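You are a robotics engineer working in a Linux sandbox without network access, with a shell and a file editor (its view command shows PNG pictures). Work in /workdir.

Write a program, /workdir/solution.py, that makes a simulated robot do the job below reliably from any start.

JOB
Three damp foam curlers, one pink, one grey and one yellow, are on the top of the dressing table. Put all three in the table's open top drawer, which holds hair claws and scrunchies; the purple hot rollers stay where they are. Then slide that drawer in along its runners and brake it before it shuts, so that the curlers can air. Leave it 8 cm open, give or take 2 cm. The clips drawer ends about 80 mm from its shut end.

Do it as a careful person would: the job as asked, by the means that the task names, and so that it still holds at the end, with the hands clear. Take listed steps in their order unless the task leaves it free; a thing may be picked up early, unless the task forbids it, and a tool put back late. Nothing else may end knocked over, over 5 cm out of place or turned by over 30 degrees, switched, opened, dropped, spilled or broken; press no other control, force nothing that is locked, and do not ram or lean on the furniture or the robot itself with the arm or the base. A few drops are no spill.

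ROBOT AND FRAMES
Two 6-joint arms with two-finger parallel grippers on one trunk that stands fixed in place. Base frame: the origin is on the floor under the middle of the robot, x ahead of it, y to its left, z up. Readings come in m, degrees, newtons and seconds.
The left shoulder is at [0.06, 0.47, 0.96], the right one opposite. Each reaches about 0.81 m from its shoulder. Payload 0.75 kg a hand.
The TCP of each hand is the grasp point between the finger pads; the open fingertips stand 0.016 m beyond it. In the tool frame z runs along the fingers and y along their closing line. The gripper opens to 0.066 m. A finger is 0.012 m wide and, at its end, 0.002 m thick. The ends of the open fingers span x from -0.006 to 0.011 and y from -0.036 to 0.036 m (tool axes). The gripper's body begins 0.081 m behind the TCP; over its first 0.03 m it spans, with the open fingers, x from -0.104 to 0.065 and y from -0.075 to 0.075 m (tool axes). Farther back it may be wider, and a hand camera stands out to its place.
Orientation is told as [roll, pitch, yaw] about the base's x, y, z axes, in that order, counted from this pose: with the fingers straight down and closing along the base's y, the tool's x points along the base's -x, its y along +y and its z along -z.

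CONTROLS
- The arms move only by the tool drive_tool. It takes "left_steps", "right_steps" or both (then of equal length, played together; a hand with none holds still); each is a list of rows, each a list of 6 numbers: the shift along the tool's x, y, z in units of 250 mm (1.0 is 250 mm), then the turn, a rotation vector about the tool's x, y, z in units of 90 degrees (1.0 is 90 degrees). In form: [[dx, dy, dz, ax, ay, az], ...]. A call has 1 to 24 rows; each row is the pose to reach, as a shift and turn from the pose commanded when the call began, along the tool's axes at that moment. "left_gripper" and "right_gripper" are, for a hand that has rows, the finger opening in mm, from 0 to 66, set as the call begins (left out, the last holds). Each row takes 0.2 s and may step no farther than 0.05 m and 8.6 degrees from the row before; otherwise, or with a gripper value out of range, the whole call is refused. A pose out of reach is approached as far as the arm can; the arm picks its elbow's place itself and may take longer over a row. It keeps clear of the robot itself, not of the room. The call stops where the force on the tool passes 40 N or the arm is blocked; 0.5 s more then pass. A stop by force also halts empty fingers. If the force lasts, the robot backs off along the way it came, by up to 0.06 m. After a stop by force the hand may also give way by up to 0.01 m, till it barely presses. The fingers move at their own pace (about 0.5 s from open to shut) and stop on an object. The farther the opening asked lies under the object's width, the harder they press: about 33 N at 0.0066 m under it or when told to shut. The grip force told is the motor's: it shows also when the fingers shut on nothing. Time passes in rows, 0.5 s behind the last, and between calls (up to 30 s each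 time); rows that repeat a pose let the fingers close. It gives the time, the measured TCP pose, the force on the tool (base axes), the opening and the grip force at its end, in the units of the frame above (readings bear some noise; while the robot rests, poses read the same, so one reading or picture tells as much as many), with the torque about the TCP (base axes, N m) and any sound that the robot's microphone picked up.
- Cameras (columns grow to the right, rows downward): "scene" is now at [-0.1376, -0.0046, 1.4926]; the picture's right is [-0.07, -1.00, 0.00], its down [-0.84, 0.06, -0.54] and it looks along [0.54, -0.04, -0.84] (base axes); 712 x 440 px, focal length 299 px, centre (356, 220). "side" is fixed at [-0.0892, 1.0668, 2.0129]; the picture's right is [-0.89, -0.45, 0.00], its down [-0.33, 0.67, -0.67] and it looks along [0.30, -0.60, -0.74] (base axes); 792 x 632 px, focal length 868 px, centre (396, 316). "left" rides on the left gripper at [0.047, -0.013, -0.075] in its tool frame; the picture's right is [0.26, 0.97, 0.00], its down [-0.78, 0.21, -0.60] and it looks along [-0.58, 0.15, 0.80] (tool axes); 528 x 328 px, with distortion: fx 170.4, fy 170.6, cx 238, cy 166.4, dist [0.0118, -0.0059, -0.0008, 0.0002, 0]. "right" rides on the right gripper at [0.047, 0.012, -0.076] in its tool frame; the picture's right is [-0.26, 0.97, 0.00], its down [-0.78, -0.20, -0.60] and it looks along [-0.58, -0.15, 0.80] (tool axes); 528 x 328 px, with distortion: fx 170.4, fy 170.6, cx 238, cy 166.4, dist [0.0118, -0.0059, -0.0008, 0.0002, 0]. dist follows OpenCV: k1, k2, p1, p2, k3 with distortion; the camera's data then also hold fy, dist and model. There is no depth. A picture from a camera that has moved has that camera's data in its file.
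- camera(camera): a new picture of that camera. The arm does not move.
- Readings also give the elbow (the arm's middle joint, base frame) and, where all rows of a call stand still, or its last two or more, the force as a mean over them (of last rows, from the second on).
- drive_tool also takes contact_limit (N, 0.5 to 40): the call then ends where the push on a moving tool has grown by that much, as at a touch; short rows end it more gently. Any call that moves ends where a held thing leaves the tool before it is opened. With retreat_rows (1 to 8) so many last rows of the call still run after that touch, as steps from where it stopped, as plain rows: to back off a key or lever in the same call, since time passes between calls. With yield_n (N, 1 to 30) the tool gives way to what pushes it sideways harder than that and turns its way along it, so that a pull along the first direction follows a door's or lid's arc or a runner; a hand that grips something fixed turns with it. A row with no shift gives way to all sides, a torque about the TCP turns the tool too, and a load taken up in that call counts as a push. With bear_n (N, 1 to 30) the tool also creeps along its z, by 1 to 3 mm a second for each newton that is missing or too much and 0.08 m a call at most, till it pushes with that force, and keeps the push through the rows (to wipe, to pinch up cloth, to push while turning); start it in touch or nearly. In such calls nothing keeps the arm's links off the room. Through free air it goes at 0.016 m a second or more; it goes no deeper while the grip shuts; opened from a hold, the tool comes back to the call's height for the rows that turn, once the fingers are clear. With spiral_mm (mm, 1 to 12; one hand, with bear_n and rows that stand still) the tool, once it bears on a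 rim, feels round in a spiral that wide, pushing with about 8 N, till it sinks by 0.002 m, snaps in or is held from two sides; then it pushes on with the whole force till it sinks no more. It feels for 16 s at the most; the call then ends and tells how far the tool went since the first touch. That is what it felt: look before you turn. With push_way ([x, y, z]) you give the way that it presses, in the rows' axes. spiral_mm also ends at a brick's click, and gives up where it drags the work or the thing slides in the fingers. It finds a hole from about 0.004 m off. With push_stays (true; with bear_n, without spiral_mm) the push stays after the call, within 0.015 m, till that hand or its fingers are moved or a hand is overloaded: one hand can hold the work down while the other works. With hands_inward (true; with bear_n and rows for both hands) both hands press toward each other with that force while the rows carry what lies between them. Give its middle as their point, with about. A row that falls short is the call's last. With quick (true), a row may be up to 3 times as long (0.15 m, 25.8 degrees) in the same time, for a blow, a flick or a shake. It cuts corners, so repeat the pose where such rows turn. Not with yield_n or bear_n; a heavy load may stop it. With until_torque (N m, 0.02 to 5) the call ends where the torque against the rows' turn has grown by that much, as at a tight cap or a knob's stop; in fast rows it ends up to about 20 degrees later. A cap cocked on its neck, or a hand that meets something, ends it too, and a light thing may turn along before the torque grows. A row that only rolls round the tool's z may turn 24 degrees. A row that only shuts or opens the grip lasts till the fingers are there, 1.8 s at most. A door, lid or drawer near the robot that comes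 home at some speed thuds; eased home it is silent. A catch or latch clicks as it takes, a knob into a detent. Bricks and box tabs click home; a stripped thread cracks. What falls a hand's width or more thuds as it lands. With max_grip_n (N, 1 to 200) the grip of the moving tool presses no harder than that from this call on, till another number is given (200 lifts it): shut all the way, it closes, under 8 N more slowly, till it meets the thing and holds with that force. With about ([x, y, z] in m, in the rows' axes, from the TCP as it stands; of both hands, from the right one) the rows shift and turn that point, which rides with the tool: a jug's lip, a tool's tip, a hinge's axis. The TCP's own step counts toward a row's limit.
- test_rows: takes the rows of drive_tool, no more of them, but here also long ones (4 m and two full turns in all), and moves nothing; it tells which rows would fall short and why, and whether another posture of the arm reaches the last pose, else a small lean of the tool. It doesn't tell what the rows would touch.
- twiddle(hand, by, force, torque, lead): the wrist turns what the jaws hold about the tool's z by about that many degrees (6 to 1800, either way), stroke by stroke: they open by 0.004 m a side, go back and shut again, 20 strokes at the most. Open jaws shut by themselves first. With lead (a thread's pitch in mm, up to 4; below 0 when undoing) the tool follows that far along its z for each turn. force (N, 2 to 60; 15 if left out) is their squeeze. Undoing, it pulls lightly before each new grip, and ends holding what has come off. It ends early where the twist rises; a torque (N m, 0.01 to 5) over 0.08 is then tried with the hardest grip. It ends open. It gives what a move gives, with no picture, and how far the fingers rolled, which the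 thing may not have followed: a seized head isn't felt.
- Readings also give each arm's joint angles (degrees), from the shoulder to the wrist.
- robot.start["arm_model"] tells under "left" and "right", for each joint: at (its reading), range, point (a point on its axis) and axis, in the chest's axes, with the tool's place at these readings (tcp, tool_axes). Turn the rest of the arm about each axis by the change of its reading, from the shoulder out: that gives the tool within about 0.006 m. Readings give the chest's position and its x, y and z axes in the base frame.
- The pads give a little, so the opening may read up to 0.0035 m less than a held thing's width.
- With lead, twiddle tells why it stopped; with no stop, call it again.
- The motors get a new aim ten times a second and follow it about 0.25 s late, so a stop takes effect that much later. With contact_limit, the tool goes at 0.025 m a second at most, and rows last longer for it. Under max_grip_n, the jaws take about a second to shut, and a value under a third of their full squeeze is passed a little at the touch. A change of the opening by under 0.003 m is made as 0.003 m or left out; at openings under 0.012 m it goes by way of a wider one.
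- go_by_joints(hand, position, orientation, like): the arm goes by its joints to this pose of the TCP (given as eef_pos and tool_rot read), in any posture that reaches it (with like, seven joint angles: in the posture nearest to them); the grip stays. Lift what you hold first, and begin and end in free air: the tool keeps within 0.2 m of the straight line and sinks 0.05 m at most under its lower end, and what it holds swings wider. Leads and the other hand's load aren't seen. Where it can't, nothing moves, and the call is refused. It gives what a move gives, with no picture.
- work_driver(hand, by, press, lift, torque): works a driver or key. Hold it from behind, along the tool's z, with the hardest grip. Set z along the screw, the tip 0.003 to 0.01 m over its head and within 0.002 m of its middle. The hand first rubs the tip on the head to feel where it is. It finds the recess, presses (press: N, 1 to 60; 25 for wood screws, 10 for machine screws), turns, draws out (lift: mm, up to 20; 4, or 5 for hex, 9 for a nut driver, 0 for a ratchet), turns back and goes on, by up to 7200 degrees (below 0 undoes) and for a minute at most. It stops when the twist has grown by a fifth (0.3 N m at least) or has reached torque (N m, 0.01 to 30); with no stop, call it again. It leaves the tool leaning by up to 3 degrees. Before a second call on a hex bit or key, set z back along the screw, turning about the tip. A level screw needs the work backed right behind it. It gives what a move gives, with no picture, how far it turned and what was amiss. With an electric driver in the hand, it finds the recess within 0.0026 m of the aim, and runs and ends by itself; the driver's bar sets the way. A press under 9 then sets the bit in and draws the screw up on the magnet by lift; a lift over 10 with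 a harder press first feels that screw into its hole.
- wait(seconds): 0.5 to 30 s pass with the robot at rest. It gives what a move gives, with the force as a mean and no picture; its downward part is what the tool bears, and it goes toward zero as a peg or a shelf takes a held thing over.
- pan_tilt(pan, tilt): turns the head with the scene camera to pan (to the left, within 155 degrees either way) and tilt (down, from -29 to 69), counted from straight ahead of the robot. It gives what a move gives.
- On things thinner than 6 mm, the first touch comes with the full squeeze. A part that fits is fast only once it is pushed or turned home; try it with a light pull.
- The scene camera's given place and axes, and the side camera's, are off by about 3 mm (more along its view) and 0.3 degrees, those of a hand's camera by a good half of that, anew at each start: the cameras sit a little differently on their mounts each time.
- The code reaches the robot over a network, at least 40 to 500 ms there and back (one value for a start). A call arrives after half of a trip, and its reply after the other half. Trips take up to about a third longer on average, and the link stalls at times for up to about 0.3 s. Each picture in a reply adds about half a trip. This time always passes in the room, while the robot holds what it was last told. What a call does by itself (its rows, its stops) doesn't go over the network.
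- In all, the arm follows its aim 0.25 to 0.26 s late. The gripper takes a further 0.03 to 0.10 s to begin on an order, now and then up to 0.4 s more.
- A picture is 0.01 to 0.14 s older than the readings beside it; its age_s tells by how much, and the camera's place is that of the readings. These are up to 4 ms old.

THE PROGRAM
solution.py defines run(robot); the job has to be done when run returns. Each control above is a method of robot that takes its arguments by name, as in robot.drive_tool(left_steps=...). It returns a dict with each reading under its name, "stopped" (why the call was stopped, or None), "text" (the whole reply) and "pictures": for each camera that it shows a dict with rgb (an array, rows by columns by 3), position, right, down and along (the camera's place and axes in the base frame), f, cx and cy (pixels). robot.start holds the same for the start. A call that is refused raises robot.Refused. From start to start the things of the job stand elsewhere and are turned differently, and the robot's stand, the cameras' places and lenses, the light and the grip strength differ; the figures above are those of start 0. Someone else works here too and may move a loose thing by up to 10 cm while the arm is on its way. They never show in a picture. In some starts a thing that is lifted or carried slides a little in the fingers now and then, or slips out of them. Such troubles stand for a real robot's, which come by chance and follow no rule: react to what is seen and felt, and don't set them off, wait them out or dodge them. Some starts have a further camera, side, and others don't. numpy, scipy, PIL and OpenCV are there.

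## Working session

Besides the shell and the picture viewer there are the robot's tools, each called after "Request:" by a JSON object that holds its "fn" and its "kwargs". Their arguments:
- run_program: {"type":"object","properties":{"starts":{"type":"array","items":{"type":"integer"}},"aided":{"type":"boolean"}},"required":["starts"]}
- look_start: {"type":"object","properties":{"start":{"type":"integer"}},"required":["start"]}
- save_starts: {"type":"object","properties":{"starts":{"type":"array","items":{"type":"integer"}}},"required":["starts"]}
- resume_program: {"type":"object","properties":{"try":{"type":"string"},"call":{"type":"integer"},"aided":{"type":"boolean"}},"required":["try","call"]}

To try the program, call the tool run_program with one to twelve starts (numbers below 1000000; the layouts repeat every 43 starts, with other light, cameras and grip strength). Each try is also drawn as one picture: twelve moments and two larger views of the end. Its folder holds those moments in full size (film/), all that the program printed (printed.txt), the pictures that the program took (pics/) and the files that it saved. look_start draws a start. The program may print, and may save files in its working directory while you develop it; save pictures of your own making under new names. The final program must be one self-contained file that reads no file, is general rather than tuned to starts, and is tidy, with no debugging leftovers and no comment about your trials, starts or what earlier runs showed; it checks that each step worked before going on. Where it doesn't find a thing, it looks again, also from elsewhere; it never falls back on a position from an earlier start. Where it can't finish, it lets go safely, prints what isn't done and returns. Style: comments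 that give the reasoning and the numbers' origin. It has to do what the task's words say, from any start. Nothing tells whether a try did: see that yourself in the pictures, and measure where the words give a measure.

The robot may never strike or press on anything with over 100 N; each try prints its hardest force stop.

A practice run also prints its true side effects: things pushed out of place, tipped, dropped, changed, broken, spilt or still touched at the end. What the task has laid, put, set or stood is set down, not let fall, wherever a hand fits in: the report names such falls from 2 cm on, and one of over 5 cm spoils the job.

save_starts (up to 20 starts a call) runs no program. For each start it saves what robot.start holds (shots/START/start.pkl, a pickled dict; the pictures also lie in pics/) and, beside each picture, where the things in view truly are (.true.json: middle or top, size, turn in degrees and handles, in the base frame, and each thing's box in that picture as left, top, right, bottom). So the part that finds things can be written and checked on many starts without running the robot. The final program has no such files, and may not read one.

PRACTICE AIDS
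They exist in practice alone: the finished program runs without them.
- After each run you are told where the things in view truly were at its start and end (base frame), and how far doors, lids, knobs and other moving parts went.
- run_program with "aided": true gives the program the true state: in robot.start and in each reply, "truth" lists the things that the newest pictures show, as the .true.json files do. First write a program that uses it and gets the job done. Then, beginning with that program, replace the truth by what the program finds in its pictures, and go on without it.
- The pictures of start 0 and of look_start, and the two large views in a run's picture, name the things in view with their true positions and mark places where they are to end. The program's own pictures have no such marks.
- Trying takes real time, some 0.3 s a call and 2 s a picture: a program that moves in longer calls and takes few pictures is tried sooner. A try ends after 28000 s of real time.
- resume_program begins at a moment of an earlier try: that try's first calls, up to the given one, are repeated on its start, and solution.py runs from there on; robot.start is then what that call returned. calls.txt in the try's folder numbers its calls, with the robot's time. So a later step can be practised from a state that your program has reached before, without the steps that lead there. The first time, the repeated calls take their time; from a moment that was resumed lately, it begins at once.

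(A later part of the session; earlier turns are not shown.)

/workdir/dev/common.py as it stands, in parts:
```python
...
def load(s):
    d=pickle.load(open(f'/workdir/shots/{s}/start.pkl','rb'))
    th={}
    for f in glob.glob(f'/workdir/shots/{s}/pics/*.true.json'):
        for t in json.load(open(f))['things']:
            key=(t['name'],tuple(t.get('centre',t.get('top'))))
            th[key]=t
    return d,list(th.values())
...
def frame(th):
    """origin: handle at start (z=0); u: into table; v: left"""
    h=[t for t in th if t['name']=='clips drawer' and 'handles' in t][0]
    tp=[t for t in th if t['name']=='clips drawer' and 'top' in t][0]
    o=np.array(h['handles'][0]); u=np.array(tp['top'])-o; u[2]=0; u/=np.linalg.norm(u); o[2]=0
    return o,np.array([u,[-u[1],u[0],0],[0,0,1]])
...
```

```bash
cd /workdir/dev; cat > kin.py <<'E'
from common import *
from scipy.spatial.transform import Rotation as Ro
np.set_printoptions(precision=0,suppress=True,linewidth=200)
def aim(h,p,roll=0):
    return (Ro.from_euler('ZY',[h,180-p],degrees=True)*Ro.from_euler('z',roll,degrees=True)).as_matrix()
def ik(S,p,R):
    W=p-0.1997*R[:,2]-S; az=np.arctan2(W[1],W[0]); d=np.linalg.norm(W); ph=np.arcsin(W[2]/d); a,b=0.3059,0.3
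    up=ph+np.arccos(min(1,(a*a+d*d-b*b)/(2*a*d))); fo=ph-np.arccos(min(1,(b*b+d*d-a*a)/(2*b*d)))
    F=Ro.from_euler('ZY',[az,-fo]).as_matrix(); H=np.c_[R[:,2],R[:,1],-R[:,0]]
    q=Ro.from_matrix(F.T@H).as_euler('XYX',degrees=True)
    q2=90-11.31-np.degrees(up)
    return np.r_[np.degrees(az),q2,90-q2-np.degrees(fo),q,d*1000]
def path(S,poses):
    Q=[]
    for (p0,R0),(p1,R1) in zip(poses,poses[1:]):
        w=Ro.from_matrix(R0.T@R1).as_rotvec()
        for t in np.linspace(0,1,20): Q.append(ik(S,p0+t*(p1-p0),R0@Ro.from_rotvec(t*w).as_matrix()))
    Q=np.array(Q); Q[:,[3,5]]=np.unwrap(Q[:,[3,5]],period=360,axis=0)
    return Q
if __name__=='__main__':
  L=np.array([.06,.47,.96]); Rr=L*[1,-1,1]
  print(aim(0,0))
  for s in (0,4,14,3,1):
    d,th=load(s); o,T=frame(th); yaw=np.degrees(np.arctan2(T[0,1],T[0,0]))
    vs=np.linspace(-.1,.1,21); P=np.array([[.145,v,1.0] for v in vs])@T+o; H=P[np.argmin(abs(P[:,1]))]
    for al in (30,60,90):
      e=20
      c=np.array([.35,.35,.96])@T+o; hd=np.degrees(np.arctan2(*(c-L)[1::-1]))
      for sg in (1,-1):
        th_=90+e-al
        Q=path(L,[(c,aim(hd,45)),(H,aim(-90,th_,0)),(H,aim(-90,th_,90*sg)),(H,aim(-90,th_,180*sg))])
        print(s,'L',al,sg,Q.min(0),Q.max(0),Q[-1])
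    pl=np.array([.17,-.03,.715])@T+o
    for sg in (1,-1):
      Q=path(Rr,[(np.array([.3,-.5,1.13]),aim(0,0)),(H-[0,.1,0],aim(90,70,90*sg)),(H,aim(90,70,90*sg)),(H-[0,.08,0],aim(90,70,90*sg)),(pl+[0,0,.25],aim(yaw+90,0)),(pl,aim(yaw+90,0))])
      print(s,'R',sg,Q.min(0),Q.max(0),Q[39],H.round(2)*100)
E
python3 kin.py
```

```text
[[-1.  0.  0.]
 [ 0.  1.  0.]
 [-0.  0. -1.]]
0 L 30 1 [ -40.   19.   87. -102.   16.   -0.  433.] [-23.  32. 100.   0.  50. 300. 478.] [ -40.   32.   87. -102.   50.  300.  478.]
0 L 30 -1 [ -40.   19.   87. -102.   16.  -60.  433.] [-23.  32. 100.   0.  50. 120. 478.] [ -40.   32.   87. -102.   50.  -60.  478.]
0 L 60 1 [-44.  20.  70. -46.  22.  -0. 461.] [-23.  31.  92.   0.  50. 247. 529.] [-44.  31.  70. -46.  50. 247. 529.]
0 L 60 -1 [ -44.   20.   70.  -46.   22. -113.  461.] [-23.  31.  92.   0.  50.  67. 529.] [ -44.   31.   70.  -46.   50. -113.  529.]
0 L 90 1 [-50.  22.  11. -13.  23.  -0. 467.] [-23.  57.  90.   0.  96. 217. 608.] [-50.  57.  11. -13.  96. 217. 608.]
0 L 90 -1 [ -50.   22.   11.  -13.   23. -143.  467.] [-23.  57.  90.   0.  96.  37. 608.] [ -50.   57.   11.  -13.   96. -143.  608.]
0 R 1 [ -7. -21.  61.  -0.  51. -58. 393.] [ 38.  51. 110.  87. 103.   3. 550.] [ 35.  24.  95.  87.  51. -21. 453.] [ 42.  -3. 100.]
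0 R -1 [  -7.  -33.   63.   -0.   32. -208.  297.] [ 38.  51. 133.  89. 103.  -7. 546.] [  35.   24.   95.   87.   51. -201.  453.] [ 42.  -3. 100.]
4 L 30 1 [-50.  27.  63. -96.  18.   0. 486.] [-33.  45.  85.  -0.  40. 287. 545.] [-50.  45.  63. -96.  40. 287. 545.]
4 L 30 -1 [-50.  27.  63. -96.  18. -73. 486.] [-33.  45.  85.  -0.  40. 107. 545.] [-50.  45.  63. -96.  40. -73. 545.]
4 L 60 1 [-53.  29.  30. -33.  27.   0. 502.] [-33.  53.  79.  -0.  58. 225. 598.] [-53.  53.  30. -33.  58. 225. 598.]
4 L 60 -1 [ -53.   29.   30.  -33.   27. -135.  502.] [-33.  53.  79.  -0.  58.  46. 598.] [ -53.   53.   30.  -33.   58. -135.  598.]
4 L 90 1 [-57.  29.  11. -11.  27.   0. 502.] [-33.  59.  79.  -0.  92. 211. 682.] [-57.  59.  11. -11.  92. 211. 682.]
4 L 90 -1 [ -57.   29.   11.  -11.   27. -149.  502.] [-33.  59.  79.  -0.  92.  31. 682.] [ -57.   59.   11.  -11.   92. -149.  682.]
4 R 1 [ -7. -21.  82.   0.  40. -69. 368.] [ 28.  42. 117.  85. 103.  -4. 494.] [ 22.  14. 111.  85.  61. -29. 393.] [ 41. -14. 100.]
4 R -1 [  -7.  -35.   85.    0.   40. -213.  282.] [ 28.  42. 136.  85. 103.  -7. 485.] [  22.   14.  111.   85.   61. -209.  393.] [ 41. -14. 100.]
14 L 30 1 [-32.  24.  76. -94.  21.   0. 461.] [-13.  38.  92.  -0.  56. 293. 512.] [-32.  38.  76. -94.  56. 293. 512.]
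14 L 30 -1 [-32.  24.  76. -94.  21. -67. 461.] [-13.  38.  92.  -0.  56. 113. 512.] [-32.  38.  76. -94.  56. -67. 512.]
14 L 60 1 [-36.  25.  58. -46.  27.   0. 491.] [-13.  38.  83.  -0.  59. 249. 557.] [-36.  38.  58. -46.  59. 249. 557.]
14 L 60 -1 [ -36.   25.   58.  -46.   27. -111.  491.] [-13.  38.  83.  -0.  59.  69. 557.] [ -36.   38.   58.  -46.   59. -111.  557.]
14 L 90 1 [-43.  28.  11. -15.  28.   0. 507.] [-13.  57.  78.  -0.  97. 223. 628.] [-43.  57.  11. -15.  97. 223. 628.]
14 L 90 -1 [ -43.   28.   11.  -15.   28. -137.  507.] [-13.  57.  78.  -0.  97.  43. 628.] [ -43.   57.   11.  -15.   97. -137.  628.]
14 R 1 [ -7. -21.  11.  -0.  53. -52. 432.] [ 41.  83. 100.  80. 109.   5. 643.] [ 34.  37.  72.  79.  53.  -9. 524.] [ 49.   0. 100.]
14 R -1 [  -7.  -28.   11.   -0.   30. -199.  330.] [ 41.  83. 125.  86. 109.  -7. 643.] [  34.   37.   72.   79.   53. -189.  524.] [ 49.   0. 100.]
3 L 30 1 [ -47.   25.   79. -103.   18.    0.  465.] [-30.  36.  91.   0.  44. 298. 502.] [ -47.   36.   80. -103.   44.  298.  501.]
3 L 30 -1 [ -47.   25.   79. -103.   18.  -62.  465.] [-30.  36.  91.   0.  44. 118. 502.] [ -47.   36.   80. -103.   44.  -62.  501.]
3 L 60 1 [-50.  26.  59. -41.  26.   0. 495.] [-30.  37.  82.   0.  49. 238. 554.] [-50.  37.  59. -41.  49. 238. 554.]
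3 L 60 -1 [ -50.   26.   59.  -41.   26. -122.  495.] [-30.  37.  82.   0.  49.  58. 554.] [ -50.   37.   59.  -41.   49. -122.  554.]
3 L 90 1 [-55.  28.  11. -11.  27.   0. 502.] [-30.  58.  79.   0.  94. 212. 637.] [-55.  58.  11. -11.  94. 212. 637.]
3 L 90 -1 [ -55.   28.   11.  -11.   27. -148.  502.] [-30.  58.  79.   0.  94.  32. 637.] [ -55.   58.   11.  -11.   94. -148.  637.]
3 R 1 [ -7. -21.  83.  -0.  41. -55. 365.] [ 35.  42. 117.  88. 103.  -1. 492.] [ 30.  16. 108.  88.  55. -27. 404.] [ 40.  -9. 100.]
3 R -1 [  -7.  -36.   84.   -0.   39. -212.  279.] [ 35.  42. 136.  88. 103.  -7. 487.] [  30.   16.  108.   88.   55. -207.  404.] [ 40.  -9. 100.]
1 L 30 1 [ -36.   19.   79. -100.   19.    0.  429.] [ -9.  32. 101.  -0.  54. 300. 503.] [ -36.   32.   88. -100.   54.  300.  474.]
1 L 30 -1 [ -36.   19.   79. -100.   19.  -60.  429.] [ -9.  32. 101.  -0.  54. 120. 503.] [ -36.   32.   88. -100.   54.  -60.  474.]
1 L 60 1 [-40.  20.  72. -48.  25.   0. 464.] [ -9.  30.  91.  -0.  52. 251. 523.] [-40.  30.  72. -48.  52. 251. 523.]
1 L 60 -1 [ -40.   20.   72.  -48.   25. -109.  464.] [ -9.  30.  91.  -0.  52.  71. 523.] [ -40.   30.   72.  -48.   52. -109.  523.]
1 L 90 1 [-47.  23.  28. -13.  27.   0. 491.] [ -9.  48.  83.  -0.  89. 221. 599.] [-47.  48.  28. -13.  89. 221. 599.]
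1 L 90 -1 [ -47.   23.   28.  -13.   27. -139.  491.] [ -9.  48.  83.  -0.  89.  41. 599.] [ -47.   48.   28.  -13.   89. -139.  599.]
1 R 1 [ -7. -21.  11.   0.  49. -35. 408.] [ 50.  83. 107.  85. 108.   5. 662.] [ 36.  29.  86.  84.  49. -16. 481.] [ 44.  -0. 100.]
1 R -1 [  -7.  -31.   11.   -0.   29. -205.  308.] [ 50.  83. 130.  90. 108.  -7. 662.] [  36.   29.   86.   84.   49. -196.  481.] [ 44.  -0. 100.]
```

```bash
cd /workdir; ls dev; cat > solution.py <<'E'
import numpy as np, pickle
from scipy.spatial.transform import Rotation as Ro
np.set_printoptions(precision=4,suppress=True,linewidth=200)
SH={'left':np.array([.06,.47,.96]),'right':np.array([.06,-.47,.96])}
DOWN=np.diag([-1.,1,-1]); UP=np.array([0,0,1.])
def aim(h,p,roll=0):
    return Ro.from_euler('ZYZ',[h,180-p,roll],degrees=True).as_matrix()
class J:
    def __init__(s,robot): s.r=robot; s.last=robot.start; s.log=[]
    def pose(s,h): return np.array(s.last[h+'_eef_pos']),Ro.from_euler('xyz',s.last[h+'_tool_rot'],degrees=True).as_matrix()@DOWN
    def go(s,h,p=None,R=None,grip=None,step=.035,tag='',**kw):
        p0,R0=s.pose(h); p=p0 if p is None else p; R=R0 if R is None else R
        d=R0.T@(p-p0); w=Ro.from_matrix(R0.T@R).as_rotvec(degrees=True)
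        n=int(max(2,np.ceil(np.linalg.norm(d)/step),np.ceil(np.linalg.norm(w)/8)))
        n=min(n,24)
        rows=[list(np.r_[d/.25,w/90]*k/n) for k in range(1,n+1)]
        kw[h+'_steps']=rows
        if grip is not None: kw[h+'_gripper']=grip
        s.last=s.r.drive_tool(**kw); p1,R1=s.pose(h)
        print(tag,h,'t',s.last['t'],'err',np.round((p1-p)*1000,1),np.round(Ro.from_matrix(R1@R.T).as_rotvec(degrees=True),1),'F',s.last[h+'_ft_force'],'open',s.last[h+'_opening'],s.last[h+'_grip_force'],np.round(s.last[h+'_joint angles']),s.last['stopped'],list(s.last.get('pictures',{})))
    def cam(s,c,tag):
        s.last=s.r.camera(camera=c); d=dict(s.last); d['tag']=tag; s.log.append(d); return d
def run(robot):
    j=J(robot)
    try: go(j,robot)
    finally: pickle.dump(j.log,open('log.pkl','wb'))
def go(j,robot):
    th=robot.start['truth']
    h=[t for t in th if t['name']=='clips drawer' and 'handles' in t][0]
    tp=[t for t in th if t['name']=='clips drawer' and 'top' in t][0]
    o=np.array(h['handles'][0]); u=np.array(tp['top'])-o; u[2]=0; u/=np.linalg.norm(u); o[2]=0
    T=np.array([u,[-u[1],u[0],0],[0,0,1]]); yaw=np.degrees(np.arctan2(u[1],u[0]))
    W=lambda *a: np.array(a)@T+o
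    park={'left':np.array([.30,.50,1.13]),'right':np.array([.30,-.50,1.13])}
    for hh in park: j.go(hh,park[hh],aim(0,0),tag='park')
    print(j.last['text'])
    j.last=robot.pan_tilt(pan=8,tilt=48); print(j.last['text'],list(j.last.get('pictures',{})))
    d=j.cam('scene','survey')
    C=sorted([np.array(t['centre']) for t in d['truth'] if t['name']=='foam curler'],key=lambda c:np.linalg.norm(c-SH['left']))
    for i,c in enumerate(C):
        dd=c-SH['left']; hd=np.degrees(np.arctan2(dd[1],dd[0])); g=c+[0,0,.016]
        for al in range(30,75,5):
            R=aim(hd,al)
            if np.linalg.norm(g+[0,0,.05]-.2*R[:,2]-SH['left'])<.585: break
        j.go('left',g-.10*R[:,2]+[0,0,.02],R,grip=66,tag='pre'); j.cam('left','pre100')
        j.go('left',g-.05*R[:,2],R,tag='pre'); j.cam('left','pre50')
        j.go('left',g,R,step=.015,tag='in'); j.go('left',g,R,step=.015,tag='in');j.cam('left','in')
        j.go('left',grip=0,max_grip_n=12,tag='grip'); j.cam('left','grip')
        j.go('left',g+[0,0,.08]-.02*R[:,2],R,tag='lift')
        H=W(.145,.08,1.0); e=.6*al; tl=90+e-al
        j.go('left',H,aim(-90,45),tag='carry')
        j.go('left',H,aim(-90,tl,-90),tag='roll')
        j.go('left',H,aim(-90,tl,-180),tag='roll');j.go('left',H,aim(-90,tl,-180),tag='roll'); j.cam('left','offer'); d=j.cam('scene','offer')
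        RR=aim(90,90-e,90)
        cc=min([np.array(t['centre']) for t in d['truth'] if t['name']=='foam curler'],key=lambda c:np.linalg.norm(c-H)); print('curler-H',cc-H,[t for t in d['truth'] if t['name']=='foam curler'])
        g=cc-.021*RR[:,2]
        j.go('right',g-.12*RR[:,2],aim(90,90-e,0),grip=66,tag='Rpre')
        j.go('right',g-.10*RR[:,2],RR,tag='Rpre'); j.cam('right','pre100')
        j.go('right',g-.045*RR[:,2],RR,tag='Rpre'); j.cam('right','pre45')
        j.go('right',g,RR,step=.015,tag='Rin');j.go('right',g,RR,step=.015,tag='Rin'); j.cam('right','in'); j.cam('left','rin'); j.cam('side','rin')
        j.go('right',grip=0,max_grip_n=12,tag='Rgrip'); j.cam('right','grip')
        j.go('left',grip=66,tag='Lopen'); p,R=j.pose('left'); j.go('left',p-.07*R[:,2],tag='Lback'); j.cam('right','held')
        j.go('left',p-.12*R[:,2]+[0,0,.03],aim(-90,tl,-90),tag='unroll'); j.go('left',p+[0,.12,.08],aim(-90,40,0),tag='unroll');j.go('left',park['left'],aim(0,0),tag='park')
        RP=Ro.from_rotvec(-T[1]*10,degrees=True).as_matrix()@aim(yaw+90,0)
        v=0.0-.045*i
        j.go('right',W(.15,v,.95),RP,tag='over'); j.cam('right','over')
        j.go('right',W(.158,v,.83),RP,tag='down'); j.cam('right','down'); j.cam('scene','down')
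        j.go('right',W(.165,v,.75),RP,step=.015,tag='down');j.cam('right','down2')
        j.go('right',W(.17,v,.70),RP,step=.005,contact_limit=4,tag='touch'); print(j.last['text']); j.cam('right','touch'); j.cam('side','touch'); d=j.cam('scene','touch'); print([t for t in d['truth'] if t['name']=='foam curler'])
        j.go('right',grip=46,tag='open'); j.cam('right','open')
        j.go('right',W(.16,v,.78),RP,step=.015,tag='up'); j.go('right',W(.15,v,.95),RP,tag='up')
        j.go('right',W(.1,-.25,1.05),aim(60,30),tag='away')
    R=aim(yaw,20)
    j.go('right',W(0.0,-.1,.92),R,grip=0,tag='pushpre'); j.cam('right','pushpre')
    j.go('right',W(0.0,-.1,.812),R,tag='pushpre'); j.cam('right','pushpre'); j.cam('side','push')
    for uu in (.04,.07,.10,.13,.155):
        j.go('right',W(uu,-.1,.812),R,step=.006,tag='push'); d=j.cam('scene','push'); print([t['now'] for t in d['truth'] if t['name']=='clips drawer' and 'now' in t])
    j.cam('side','push')
    j.go('right',W(0.1,-.1,.83),R,tag='back');j.go('right',W(0.05,-.1,1.0),R,tag='back'); j.go('right',park['right'],aim(0,0)); j.cam('scene','end')
E
```

```text
col.py
common.py
geo.py
geo2.py
herr.py
kin.py
mont.py
v
```

Request:
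{"fn": "run_program", "kwargs": {"starts": [0], "aided": true}}

```text
start 0: the program crashed; ended at 8 s after 4 calls; force stops 0; side effects: none; picture: runs/003_start0/film.png
truly, at the start (base frame, m): foam curler middle [0.529, 0.144, 0.891], turned 130.0 degrees; clips drawer top [0.577, -0.116, 0.665], turned -84.0 degrees; foam curler middle [0.624, 0.297, 0.891], turned 101.0 degrees; foam curler middle [0.648, 0.192, 0.891], turned -91.0 degrees; clips drawer middle [0.509, -0.123, 0.699], slid to 0.21 (shut 0.0, open 0.385); hot roller middle [0.522, 0.703, 0.891], turned -84.0 degrees; powder compact lid middle [0.499, 0.831, 0.875], turned to -0.0 degrees (shut 0.0, open 125.0); hot roller middle [0.53, 0.633, 0.891], turned -84.0 degrees; powder compact middle [0.499, 0.831, 0.866], turned -70.0 degrees; hot roller middle [0.537, 0.564, 0.891], turned -84.0 degrees; makeup brush middle [0.557, -0.009, 0.866], turned -84.0 degrees; steamer key middle [0.632, 0.884, 0.922], slid to -0.0 (shut 0.0, open 0.002); nail polish cap middle [0.606, -0.183, 0.902], turned -84.0 degrees; hot roller switch middle [0.648, 0.606, 0.897], turned to -8.0 degrees (shut -8.0, open 8.0); nail polish bottle middle [0.606, -0.183, 0.879], turned -84.0 degrees; rechargeable battery middle [0.521, 0.431, 0.867], turned -84.0 degrees
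truly, at the end (base frame, m): foam curler middle [0.529, 0.144, 0.891], turned 130.0 degrees; clips drawer top [0.577, -0.116, 0.665], turned -84.0 degrees; foam curler middle [0.624, 0.297, 0.891], turned 101.0 degrees; foam curler middle [0.648, 0.192, 0.891], turned -91.0 degrees; clips drawer middle [0.509, -0.123, 0.699], slid to 0.21 (shut 0.0, open 0.385); hot roller middle [0.537, 0.564, 0.891], turned -84.0 degrees; rechargeable battery middle [0.521, 0.431, 0.867], turned -84.0 degrees; hot roller middle [0.53, 0.633, 0.891], turned -84.0 degrees; lipstick cap middle [0.61, 0.441, 0.911], turned -84.0 degrees; hot roller middle [0.522, 0.703, 0.891], turned -84.0 degrees; lipstick middle [0.61, 0.441, 0.875], turned -84.0 degrees; hot roller switch middle [0.648, 0.606, 0.897], turned to -8.0 degrees (shut -8.0, open 8.0); hairbrush middle [0.624, -0.583, 0.88], turned -81.0 degrees
truly, parts that move: clips drawer slides from 0 (shut) to 385 (open) mm: 210 at the start, 210 to 210 on the way, 210 at the end; powder compact lid turns from 0 (shut) to 125 (open) degrees: -0 at the start, -0 to -0 on the way, -0 at the end; steamer key slides from 0 (shut) to 2 (open) mm: -0 at the start, -0 to -0 on the way, -0 at the end; hot roller switch turns from -8 (shut) to 8 (open) degrees: -8 at the start, -8 to -8 on the way, -8 at the end
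 [-4.3 -0.9 -0.8] [ 0.8  0.3 -0. ] F [-7.7, 3.0, -11.6] open 0.066 0.0 [ -8. -21.   0.  98.   1. 104.  -8.] None []
t: 5.5
left_eef_pos: [0.3015, 0.4964, 1.1248]
left_tool_rot: [0.5, 0.9, 0.1]
left_ft_force: [4.1, 1.4, -4.1]
left_ft_torque: [-0.02, -0.31, -0.07]
left_opening: 0.066
left_grip_force: 0.1
left_joint angles: [-5.7, -20.2, 0.0, 98.2, -0.6, 102.9, -5.8]
left_elbow: [0.0128, 0.4651, 1.2621]
right_eef_pos: [0.2957, -0.5009, 1.1292]
right_tool_rot: [0.8, 0.3, 0.0]
right_ft_force: [-7.7, 3.0, -11.6]
right_ft_torque: [-0.16, -0.3, -0.04]
right_opening: 0.066
right_grip_force: 0.0
right_joint angles: [-8.1, -21.2, 0.0, 98.1, 0.8, 103.6, -8.0]
right_elbow: [0.008, -0.4631, 1.2608]
right joints allow a turn about the tool's z of: [180.0, -160.0]
chest position: [-0.0002, -0.0, 0.9599]
chest axes: [[1.0, 0.0, 0.0], [0.0, 1.0, 0.0], [0.0, 0.0, 1.0]]
head pan, tilt: [-3.8, 57.4]
t: 7.0
left_eef_pos: [0.3015, 0.4964, 1.1248]
left_tool_rot: [0.5, 0.9, 0.1]
left_ft_force: [3.9, 1.4, -4.1]
left_ft_torque: [-0.05, -0.38, -0.08]
left_opening: 0.066
left_grip_force: 0.1
left_joint angles: [-5.7, -20.2, 0.0, 98.1, -0.6, 102.9, -5.8]
left_elbow: [0.0128, 0.4651, 1.2621]
right_eef_pos: [0.2955, -0.5015, 1.1296]
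right_tool_rot: [1.1, 0.3, -0.2]
right_ft_force: [-7.6, 2.3, -10.2]
right_ft_torque: [-0.15, -0.28, -0.06]
right_opening: 0.066
right_grip_force: 0.1
right_joint angles: [-8.5, -21.2, 0.0, 98.1, 1.1, 103.6, -8.1]
right_elbow: [0.0078, -0.4621, 1.2611]
chest position: [-0.0002, -0.0, 0.9599]
chest axes: [[1.0, 0.0, 0.0], [0.0, 1.0, 0.0], [0.0, 0.0, 1.0]]
head pan, tilt: [7.9, 48.0] []
Traceback (most recent call last):
  File "solution.py", line 25, in run
    try: go(j,robot)
         ~~^^^^^^^^^
  File "solution.py", line 45, in go
    j.go('left',g-.10*R[:,2]+[0,0,.02],R,grip=66,tag='pre'); j.cam('left','pre100')
    ~~~~^^^^^^^^^^^^^^^^^^^^^^^^^^^^^^^^^^^^^^^^^^^^^^^^^^^
  File "solution.py", line 12, in go
    p0,R0=s.pose(h); p=p0 if p is None else p; R=R0 if R is None else R
          ~~~~~~^^^
  File "solution.py", line 10, in pose
    def pose(s,h): return np.array(s.last[h+'_eef_pos']),Ro.from_euler('xyz',s.last[h+'_tool_rot'],degrees=True).as_matrix()@DOWN
                                   ~~~~~~^^^^^^^^^^^^^^
KeyError: 'left_eef_pos'
```

```bash
cd /workdir; sed -i "s/s.last=s.r.camera(camera=c); d=dict(s.last)/s.last={**s.last,**s.r.camera(camera=c)}; d=dict(s.last)/; s/    print(j.last\['text'\])$/    pass/; s/; print(j.last\['text'\],list(j.last.get('pictures',{})))//" solution.py; grep -n "camera(camera" solution.py
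```

```text
22:        s.last={**s.last,**s.r.camera(camera=c)}; d=dict(s.last); d['tag']=tag; s.log.append(d); return d
```

Request:
{"fn": "run_program", "kwargs": {"starts": [0], "aided": true}}

```text
start 0: the program ran to its end; ended at 280 s after 174 calls; force stops 0; side effects: curler was dropped, not set down; picture: runs/004_start0/film.png
truly, at the start (base frame, m): foam curler middle [0.529, 0.144, 0.891], turned 130.0 degrees; clips drawer top [0.577, -0.116, 0.665], turned -84.0 degrees; foam curler middle [0.624, 0.297, 0.891], turned 101.0 degrees; foam curler middle [0.648, 0.192, 0.891], turned -91.0 degrees; clips drawer middle [0.509, -0.123, 0.699], slid to 0.21 (shut 0.0, open 0.385); hot roller middle [0.522, 0.703, 0.891], turned -84.0 degrees; powder compact lid middle [0.499, 0.831, 0.875], turned to -0.0 degrees (shut 0.0, open 125.0); hot roller middle [0.53, 0.633, 0.891], turned -84.0 degrees; powder compact middle [0.499, 0.831, 0.866], turned -70.0 degrees; hot roller middle [0.537, 0.564, 0.891], turned -84.0 degrees; makeup brush middle [0.557, -0.009, 0.866], turned -84.0 degrees; steamer key middle [0.632, 0.884, 0.922], slid to -0.0 (shut 0.0, open 0.002); nail polish cap middle [0.606, -0.183, 0.902], turned -84.0 degrees; hot roller switch middle [0.648, 0.606, 0.897], turned to -8.0 degrees (shut -8.0, open 8.0); nail polish bottle middle [0.606, -0.183, 0.879], turned -84.0 degrees; rechargeable battery middle [0.521, 0.431, 0.867], turned -84.0 degrees
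truly, at the end (base frame, m): foam curler middle [0.56, -0.027, 0.68], turned -3.0 degrees; foam curler middle [0.59, -0.176, 0.696], turned -112.0 degrees; foam curler middle [0.594, -0.224, 0.696], turned 92.0 degrees; clips drawer middle [0.636, -0.11, 0.699], slid to 0.0827 (shut 0.0, open 0.385); hot roller middle [0.537, 0.564, 0.891], turned -84.0 degrees; rechargeable battery middle [0.521, 0.431, 0.867], turned -84.0 degrees; hot roller middle [0.53, 0.633, 0.891], turned -84.0 degrees; lipstick cap middle [0.61, 0.441, 0.911], turned -84.0 degrees; hot roller middle [0.522, 0.703, 0.891], turned -84.0 degrees; lipstick middle [0.61, 0.441, 0.875], turned -84.0 degrees; hot roller switch middle [0.648, 0.606, 0.897], turned to -8.0 degrees (shut -8.0, open 8.0); hairbrush middle [0.624, -0.583, 0.88], turned -81.0 degrees
truly, parts that move: clips drawer slides from 0 (shut) to 385 (open) mm: 210 at the start, 82.7 to 210 on the way, 82.7 at the end; powder compact lid turns from 0 (shut) to 125 (open) degrees: -0 at the start, -0 to -0 on the way, -0 at the end; steamer key slides from 0 (shut) to 2 (open) mm: -0 at the start, -0 to -0 on the way, -0 at the end; hot roller switch turns from -8 (shut) to 8 (open) degrees: -8 at the start, -8 to -8 on the way, -8 at the end; hair dryer switch slides from 0 (shut) to 16 (open) mm: -0 at the start, -0 to -0 on the way, -0 at the end; mirror light key slides from 0 (shut) to 2 (open) mm: -0 at the start, -0 to -0 on the way, -0 at the end; hair claw jaw turns from 0 (shut) to 42 (open) degrees: -0 at the start, -0 to -0 on the way, -0 at the end; hair claw jaw turns from 0 (shut) to 42 (open) degrees: -0 at the start, -0 to -0 on the way, -0 at the end
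 much as was asked; the commanded pose now lies on the row's line, as far along as the tool got
[{'name': 'foam curler', 'centre': [0.433, -0.041, 0.68], 'size': [0.033, 0.033, 0.062], 'yaw': -3.0, 'tilt': 90, 'foot_top_z': [0.658, 0.702]}, {'name': 'foam curler', 'centre': [0.464, -0.189, 0.696], 'size': [0.033, 0.033, 0.062], 'yaw': -112.0, 'tilt': 180, 'foot_top_z': [0.665, 0.727]}, {'name': 'foam curler', 'centre': [0.466, -0.237, 0.697], 'size': [0.033, 0.033, 0.062], 'yaw': 98.0, 'tilt': 173, 'foot_top_z': [0.663, 0.73]}]
open right t 247.7 err [-0.5 -0.3 -0.2] [-0.1  0.1  0.1] F [3.4, 3.2, -2.1] open 0.0465 0.1 [ 34.  42.   0.  96.  -9.  34. -55.] None []
up right t 249.9 err [-2.  -2.3 -9.3] [-0.4  0.9 -0.1] F [12.9, 8.3, -7.8] open 0.0465 0.0 [ 34.  35.   0.  99.  -7.  39. -56.] None []
up right t 251.9 err [-3.7 -2.8 -4.1] [-0.9  0.6 -0.1] F [-1.5, -2.2, -7.7] open 0.0465 0.0 [ 35.  16.   0.  91.  -6.  65. -59.] None []
away right t 254.1 err [ 4.2 -2.4  5.6] [ 1.7 -1.2  0.5] F [14.9, 0.7, 3.8] open 0.0465 0.1 [ -2. -10.   0. 108.  30.  69. -70.] None []
pushpre right t 256.4 err [-2.  -4.   6.5] [ 0.3 -1.  -0.2] F [-5.0, -7.1, -1.8] open 0.0195 0.1 [ 52.  -9.   0. 130. -21.  46.  59.] None []
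pushpre right t 258.5 err [1.5 6.3 4.4] [ 0.3 -0.3 -0.2] F [1.2, 4.3, 6.3] open 0.0 13.3 [ 53.   9.   0. 135. -35.  26.  78.] None []
push right t 262.0 err [-10.7  -4.2  -4.8] [-0.9  0.7  0.9] F [-21.7, -12.6, 11.6] open 0.0 13.7 [ 48.  12.   0. 132. -32.  25.  69.] None []
[0.2073]
push right t 264.8 err [-2.3 -3.3 -5. ] [-1.   1.3 -0.2] F [-23.7, -16.5, 4.6] open 0.0 13.3 [ 43.  16.   0. 125. -27.  27.  60.] None []
[0.1687]
push right t 267.4 err [-3.4 -3.3 -4.9] [-0.5  0.5 -0.3] F [-26.0, -16.7, 0.0] open 0.0 13.0 [ 40.  19.   0. 120. -26.  27.  56.] None []
[0.14]
push right t 270.1 err [-1.8  0.5 -1. ] [-0.1  0.2 -0.1] F [-27.1, -15.7, -0.4] open 0.0 12.9 [ 38.  22.   0. 114. -22.  29.  50.] None []
[0.1087]
push right t 272.5 err [-0.7  1.1  0.5] [0.3 0.2 0.4] F [-28.2, -15.1, -0.5] open 0.0 13.0 [ 36.  25.   0. 108. -19.  30.  44.] None []
[0.0828]
back right t 275.0 err [13.2  3.   2.1] [ 0.9 -1.4 -0.5] F [12.9, 9.5, -5.9] open 0.0 13.4 [ 40.  17.   0. 117. -24.  29.  54.] None []
back right t 277.0 err [-3.9  0.1 -6.1] [-0.4 -0.2 -0.1] F [-0.2, -1.2, -8.4] open 0.0 14.0 [ 46.  -7.   0. 113. -15.  59.  47.] None []
 right t 279.6 err [ 1.  -2.8  6.7] [ 1.6 -1.1  0.1] F [-10.1, 2.5, -11.7] open 0.0 13.2 [ -9. -21.   0.  96.   2. 104.  -9.] None []
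```

```bash
cd /workdir/runs/004_start0; ls . pics film | head -30 | tr '\n' ' '; grep -v -E "^(left|right|chest|head|t:)" printed.txt | cut -c1-330 | sed 's/ None \[\]//; s/  */ /g' | head -48; grep -E "^(touch|curler-H|Rgrip|Lopen)" printed.txt | cut -c1-420
```

```text
.: calls.txt film film.png log.pkl pics printed.txt solution.py  film: 00_0s.png 01_21s.png 02_42s.png 03_69s.png 04_83s.png 05_105s.png 06_144s.png 07_177s.png 08_212s.png 09_246s.png 10_268s.png 11_280s.png  pics: 000_left.json 000_left.png 000_right.json 000_right.png 000_scene.json 000_scene.png park left t 2.1 err [ 1.5 -2.3 -5.6] [0.5 1. 0.3] F [3.0, 0.2, -4.3] open 0.066 0.0 [ -6. -20. 0. 98. -1. 103. -6.]
park right t 5.4 err [-4.5 -0.2 -1. ] [0.7 0.4 0.2] F [-7.9, 2.2, -11.5] open 0.066 0.0 [ -8. -21. 0. 98. 1. 104. -8.]
pre left t 10.9 err [-3.3 4.5 4. ] [ 1. -0.6 0.1] F [-11.9, 8.1, -2.9] open 0.066 0.2 [35. 12. 0. 88. -2. 50. 1.]
pre left t 12.9 err [ 0.9 -1.1 1.1] [ 0.1 -0.1 -0.2] F [-13.3, 7.7, -0.5] open 0.066 0.1 [35. 21. 0. 88. -0. 42. -0.]
in left t 15.1 err [ 0.1 -0.3 0.7] [ 0.1 -0.1 -0.2] F [-13.2, 8.8, 1.5] open 0.066 0.0 [35. 28. 0. 84. -0. 38. -0.]
in left t 16.4 err [ 0.4 -1.3 0.5] [-0.5 0.2 0.2] F [-10.1, 6.5, 2.2] open 0.066 0.0 [35. 28. 0. 84. 1. 37. -0.]
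grip left t 21.1 err [ 1.9 -0.1 0.8] [ 0. -0.3 0.2] F [-7.9, 6.4, 2.5] open 0.0235 7.1 [35. 29. 0. 84. 0. 37. 0.]
lift left t 23.1 err [ 1.2 -1. -24. ] [ 1.1 1.8 -0.3] F [2.3, -1.2, -7.8] open 0.0192 9.2 [35. 24. 0. 77. 0. 52. -0.]
carry left t 26.2 err [-1.6 3.8 23.4] [-0.7 -2.1 0.3] F [-11.2, 11.7, -2.7] open 0.0185 10.3 [ 46. 34. 0. 59. 35. 55. -56.]
roll left t 29.6 err [ 2.6 -2.4 -7.3] [ 0.5 -0.1 -0.4] F [8.2, -5.3, -0.3] open 0.0185 10.0 [ 42. 36. 0. 80. 97. 48. -24.]
roll left t 33.1 err [ 0.4 -1.7 -13.7] [0.6 1.6 0.3] F [12.4, -9.4, -5.5] open 0.0185 9.7 [42. 36. 0. 82. 99. 47. 66.]
roll left t 34.4 err [-1.1 -0.8 -0.8] [-0. 0.1 0. ] F [9.9, -10.9, -5.5] open 0.0185 9.7 [42. 34. 0. 82. 98. 47. 65.]
curler-H [ 0.001 -0.0215 0.015 ] [{'name': 'foam curler', 'centre': [0.424, -0.073, 1.015], 'size': [0.033, 0.033, 0.062], 'yaw': 147.0, 'tilt': 105, 'foot_top_z': [0.986, 1.044]}, {'name': 'foam curler', 'centre': [0.624, 0.297, 0.891], 'size': [0.033, 0.033, 0.062], 'yaw': 101.0, 'tilt': 0, 'foot_top_z': [0.86, 0.922]}, {'na
Rpre right t 39.1 err [ 2. 0.4 -4.5] [-1.1 0.2 -0.4] F [-14.6, -2.8, -2.6] open 0.066 0.2 [ 12. 8. 0. 107. 77. 72. -111.]
Rpre right t 42.4 err [ 0.6 -0.8 1.1] [ 0.2 -0.8 0.7] F [-6.9, -3.8, 0.6] open 0.066 0.1 [ 14. 9. 0. 107. 79. 71. -23.]
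Rpre right t 44.2 err [-0.1 -2. -0.7] [0.3 0.7 0.2] F [-13.4, -7.2, -0.6] open 0.066 0.1 [ 21. 14. 0. 105. 83. 64. -23.]
Rin right t 46.5 err [-0.9 -0. -0.7] [-0.4 -0.1 -0.3] F [-13.1, -7.1, 0.7] open 0.066 0.0 [ 27. 17. 0. 102. 86. 58. -23.]
Rin right t 47.8 err [ 2. 2.5 -0.7] [-0. 0. -0.1] F [-15.3, -6.9, -0.6] open 0.066 0.1 [ 27. 18. 0. 101. 86. 58. -23.]
Rgrip right t 53.5 err [ 0.2 -0.5 -1.2] [ 0. -0. 0.1] F [-12.0, -5.9, -0.1] open 0.0272 9.1 [ 27. 18. 0. 101. 86. 58. -23.]
Lopen left t 56.5 err [0.5 0.2 0.6] [-0.2 -0.2 0.1] F [-1.8, 1.6, 1.3] open 0.066 0.0 [42. 34. 0. 82. 98. 47. 65.] stopped in row 1 (right hand): the held thing left the tool; the commanded pose is now the measured one []
Lback left t 58.0 err [ 0.6 -3.2 -10.1] [0.4 1.2 0.2] F [13.1, -10.8, -4.3] open 0.066 0.1 [36. 27. 0. 94. 98. 53. 62.]
unroll left t 61.9 err [1.5 3.4 1. ] [-0.1 0.1 -0.1] F [14.4, -9.6, -1.7] open 0.066 0.1 [ 29. 18. 0. 98. 91. 59. -22.]
unroll left t 65.4 err [-3.5 2.3 2.7] [-0.1 -0. 0.2] F [-4.9, 4.1, -6.3] open 0.066 0.2 [ 37. 18. 0. 69. 33. 70. -58.]
park left t 68.8 err [-0.3 -1.6 -3.8] [-1.6 -0.9 -0.7] F [-1.4, -0.1, -8.6] open 0.066 0.1 [ -8. -21. 0. 99. 2. 102. -9.]
over right t 72.7 err [ 1.7 0.5 -6.8] [-0.5 1.1 -0.8] F [14.6, 13.9, 2.7] open 0.0 25.5 [ 44. 27. 0. 74. -6. 72. -49.]
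down right t 74.9 err [ 2.7 4.6 17.2] [ 1. -1.4 0.8] F [3.0, 4.1, 6.0] open 0.0 25.9 [ 44. 34. 0. 83. -8. 54. -48.]
down right t 78.2 err [-3.9 -4.8 -7.1] [-0.4 0.5 -0. ] F [-12.6, -11.5, 5.5] open 0.0 26.0 [ 43. 45. 0. 84. -9. 44. -46.]
touch right t 81.4 err [ 0.4 -0.8 0.7] [-0.3 0.2 0.2] F [-13.5, -11.3, 6.7] open 0.0 26.0 [ 43. 52. 0. 80. -9. 41. -46.]
[{'name': 'foam curler', 'centre': [0.433, -0.041, 0.68], 'size': [0.033, 0.033, 0.062], 'yaw': -3.0, 'tilt': 90, 'foot_top_z': [0.658, 0.702]}, {'name': 'foam curler', 'centre': [0.624, 0.297, 0.891], 'size': [0.033, 0.033, 0.062], 'yaw': 101.0, 'tilt': 0, 'foot_top_z': [0.86, 0.922]}, {'name': 'foam curler', 'centre': [0.648, 
open right t 84.4 err [ 2. 1.7 -0.1] [ 0.6 -0.4 -0.4] F [-9.4, -8.6, 5.3] open 0.0465 0.1 [ 43. 52. 0. 80. -9. 40. -46.]
up right t 87.0 err [ -0.2 -2.7 -16.5] [-1.3 0.9 -0.1] F [10.7, 8.8, -8.2] open 0.0465 0.1 [ 44. 43. 0. 83. -9. 48. -46.]
up right t 89.1 err [-3.8 -1.6 -5.6] [-0.8 0.8 -0.1] F [-2.0, -1.7, -9.6] open 0.0465 0.2 [ 45. 26. 0. 76. -7. 72. -49.]
away right t 91.5 err [ 1.3 -1.2 6.9] [ 1.7 -0.9 0.4] F [14.1, 0.6, 3.3] open 0.0465 0.1 [ -2. -10. 0. 108. 30. 69. -69.]
pre left t 94.5 err [-0.9 1.1 3.6] [0.7 0.2 0.5] F [-14.4, 4.9, -3.4] open 0.066 0.0 [17. 17. 0. 81. -1. 53. 1.]
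pre left t 96.5 err [3.7 0.1 8.7] [-0.4 -1. -0.2] F [1.0, -0.3, 5.8] open 0.066 0.1 [17. 24. 0. 82. 0. 44. -1.]
in left t 98.7 err [-1.6 1.9 -6.1] [ 0.2 0.8 -0.2] F [-17.4, 5.3, 0.7] open 0.066 0.1 [17. 32. 0. 79. 0. 40. -1.]
in left t 100.0 err [-0.4 0.8 -4.9] [0.3 0.4 0.2] F [-13.0, 4.7, 0.2] open 0.066 0.1 [17. 32. 0. 78. -0. 40. 0.]
grip left t 105.4 err [ 1.1 -0.9 1.4] [-0.2 -0.3 0.1] F [-3.8, 0.4, 1.7] open 0.02 8.4 [17. 32. 0. 78. -0. 40. 0.]
lift left t 107.3 err [ -0.8 0.3 -20.4] [0.6 1.7 0. ] F [0.4, -1.1, -8.2] open 0.0187 9.6 [17. 27. 0. 71. -0. 54. 0.]
carry left t 110.6 err [ 0.7 0.7 16.6] [ 0.1 -2.6 0.2] F [-15.0, 15.5, -3.9] open 0.0187 9.9 [ 47. 35. 0. 57. 34. 55. -56.]
roll left t 114.1 err [ 2.1 0.2 -14.8] [ 0.8 0.6 -0.8] F [13.5, -10.9, -4.2] open 0.0187 9.4 [ 42. 36. 0. 81. 97. 48. -25.]
roll left t 117.3 err [-0.9 -1.8 -4.5] [-0.1 0.7 0.5] F [14.1, -10.7, -6.1] open 0.0187 9.1 [42. 35. 0. 82. 99. 47. 65.]
roll left t 118.6 err [-1.8 -0.5 -4.1] [0.7 0.2 0. ] F [4.5, -6.6, -7.1] open 0.0187 9.6 [42. 34. 0. 82. 98. 47. 66.]
curler-H [ 0.001 -0.0095 0.002 ] [{'name': 'foam curler', 'centre': [0.433, -0.041, 0.68], 'size': [0.033, 0.033, 0.062], 'yaw': -3.0, 'tilt': 90, 'foot_top_z': [0.658, 0.702]}, {'name': 'foam curler', 'centre': [0.424, -0.061, 1.002], 'size': [0.033, 0.033, 0.062], 'yaw': 172.0, 'tilt': 107, 'foot_top_z': [0.972, 1.031]}, {'n
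Rpre right t 121.9 err [-5.1 -5.6 5.4] [-0.5 -0.7 -0.1] F [-13.7, -3.8, -2.3] open 0.066 0.0 [ 13. 8. 0. 109. 78. 71. -114.]
Rpre right t 125.2 err [1. 2.7 1.4] [ 0.3 -0.7 0.5] F [-13.5, -5.8, -0.4] open 0.066 0.1 [ 16. 11. 0. 107. 81. 68. -25.]
Rpre right t 127.0 err [ 0.5 -1.1 -0.5] [-0. 0.4 0.1] F [-14.2, -7.2, 0.3] open 0.066 0.0 [ 23. 15. 0. 105. 84. 62. -25.]
Rin right t 129.2 err [-0.6 0.8 -0.7] [-0.2 0.2 -0.2] F [-14.2, -9.4, 0.1] open 0.066 0.1 [ 29. 20. 0. 101. 88. 56. -25.]
curler-H [ 0.001  -0.0215  0.015 ] [{'name': 'foam curler', 'centre': [0.424, -0.073, 1.015], 'size': [0.033, 0.033, 0.062], 'yaw': 147.0, 'tilt': 105, 'foot_top_z': [0.986, 1.044]}, {'name': 'foam curler', 'centre': [0.624, 0.297, 0.891], 'size': [0.033, 0.033, 0.062], 'yaw': 101.0, 'tilt': 0, 'foot_top_z': [0.86, 0.922]}, {'name': 'foam curler', 'centre': [0.648, 0.192, 0.891], 'size': [0.033, 0.033, 0.062], 'yaw':
Rgrip right t 53.5 err [ 0.2 -0.5 -1.2] [ 0.  -0.   0.1] F [-12.0, -5.9, -0.1] open 0.0272 9.1 [ 27.  18.   0. 101.  86.  58. -23.] None []
Lopen left t 56.5 err [0.5 0.2 0.6] [-0.2 -0.2  0.1] F [-1.8, 1.6, 1.3] open 0.066 0.0 [42. 34.  0. 82. 98. 47. 65.] stopped in row 1 (right hand): the held thing left the tool; the commanded pose is now the measured one []
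touch right t 81.4 err [ 0.4 -0.8  0.7] [-0.3  0.2  0.2] F [-13.5, -11.3, 6.7] open 0.0 26.0 [ 43.  52.   0.  80.  -9.  41. -46.] None []
curler-H [ 0.001  -0.0095  0.002 ] [{'name': 'foam curler', 'centre': [0.433, -0.041, 0.68], 'size': [0.033, 0.033, 0.062], 'yaw': -3.0, 'tilt': 90, 'foot_top_z': [0.658, 0.702]}, {'name': 'foam curler', 'centre': [0.424, -0.061, 1.002], 'size': [0.033, 0.033, 0.062], 'yaw': 172.0, 'tilt': 107, 'foot_top_z': [0.972, 1.031]}, {'name': 'foam curler', 'centre': [0.648, 0.192, 0.891], 'size': [0.033, 0.033, 0.062], 'yaw'
Rgrip right t 135.9 err [ 0.7 -0.3 -0.9] [ 0.1 -0.5  0.3] F [-8.4, -4.6, 1.6] open 0.0275 8.4 [ 29.  20.   0. 101.  88.  56. -26.] None []
Lopen left t 138.9 err [-0.2  0.2 -0.2] [ 0.1 -0.7 -0.3] F [2.2, -0.8, -0.7] open 0.0658 0.0 [42. 34.  0. 82. 98. 47. 65.] None []
touch right t 163.4 err [-1.3 -0.1 21.2] [ 0.1  0.1 -0.1] F [11.9, 10.3, -0.7] open 0.0187 10.0 [ 39.  45.   0.  90.  -9.  37. -50.] stopped in row 8 (right hand): the force on the tool changed by as much as was asked; the commanded pose now lies on the row's line, as far along as the tool got []
curler-H [ 0.002  -0.0165  0.006 ] [{'name': 'foam curler', 'centre': [0.433, -0.041, 0.68], 'size': [0.033, 0.033, 0.062], 'yaw': -3.0, 'tilt': 90, 'foot_top_z': [0.658, 0.702]}, {'name': 'foam curler', 'centre': [0.464, -0.189, 0.696], 'size': [0.033, 0.033, 0.062], 'yaw': -112.0, 'tilt': 180, 'foot_top_z': [0.665, 0.727]}, {'name': 'foam curler', 'centre': [0.425, -0.068, 1.006], 'size': [0.033, 0.033, 0.062], 'ya
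Rgrip right t 217.2 err [ 1.5 -0.3 -2.2] [-0.3 -0.1 -0.1] F [-5.4, -4.3, 1.5] open 0.0283 9.4 [ 28.  19.   0. 101.  87.  57. -25.] None []
Lopen left t 220.2 err [0.6 0.2 0.7] [-0.2 -1.  -0.1] F [1.4, -2.4, 0.5] open 0.066 0.1 [42. 34.  0. 81. 97. 47. 65.] None []
touch right t 244.6 err [-4.2  0.3 25.1] [-0.3  0.2 -0.1] F [6.1, 5.3, 0.5] open 0.0175 9.8 [ 34.  42.   0.  96.  -9.  34. -54.] stopped in row 6 (right hand): the force on the tool changed by as much as was asked; the commanded pose now lies on the row's line, as far along as the tool got []
```

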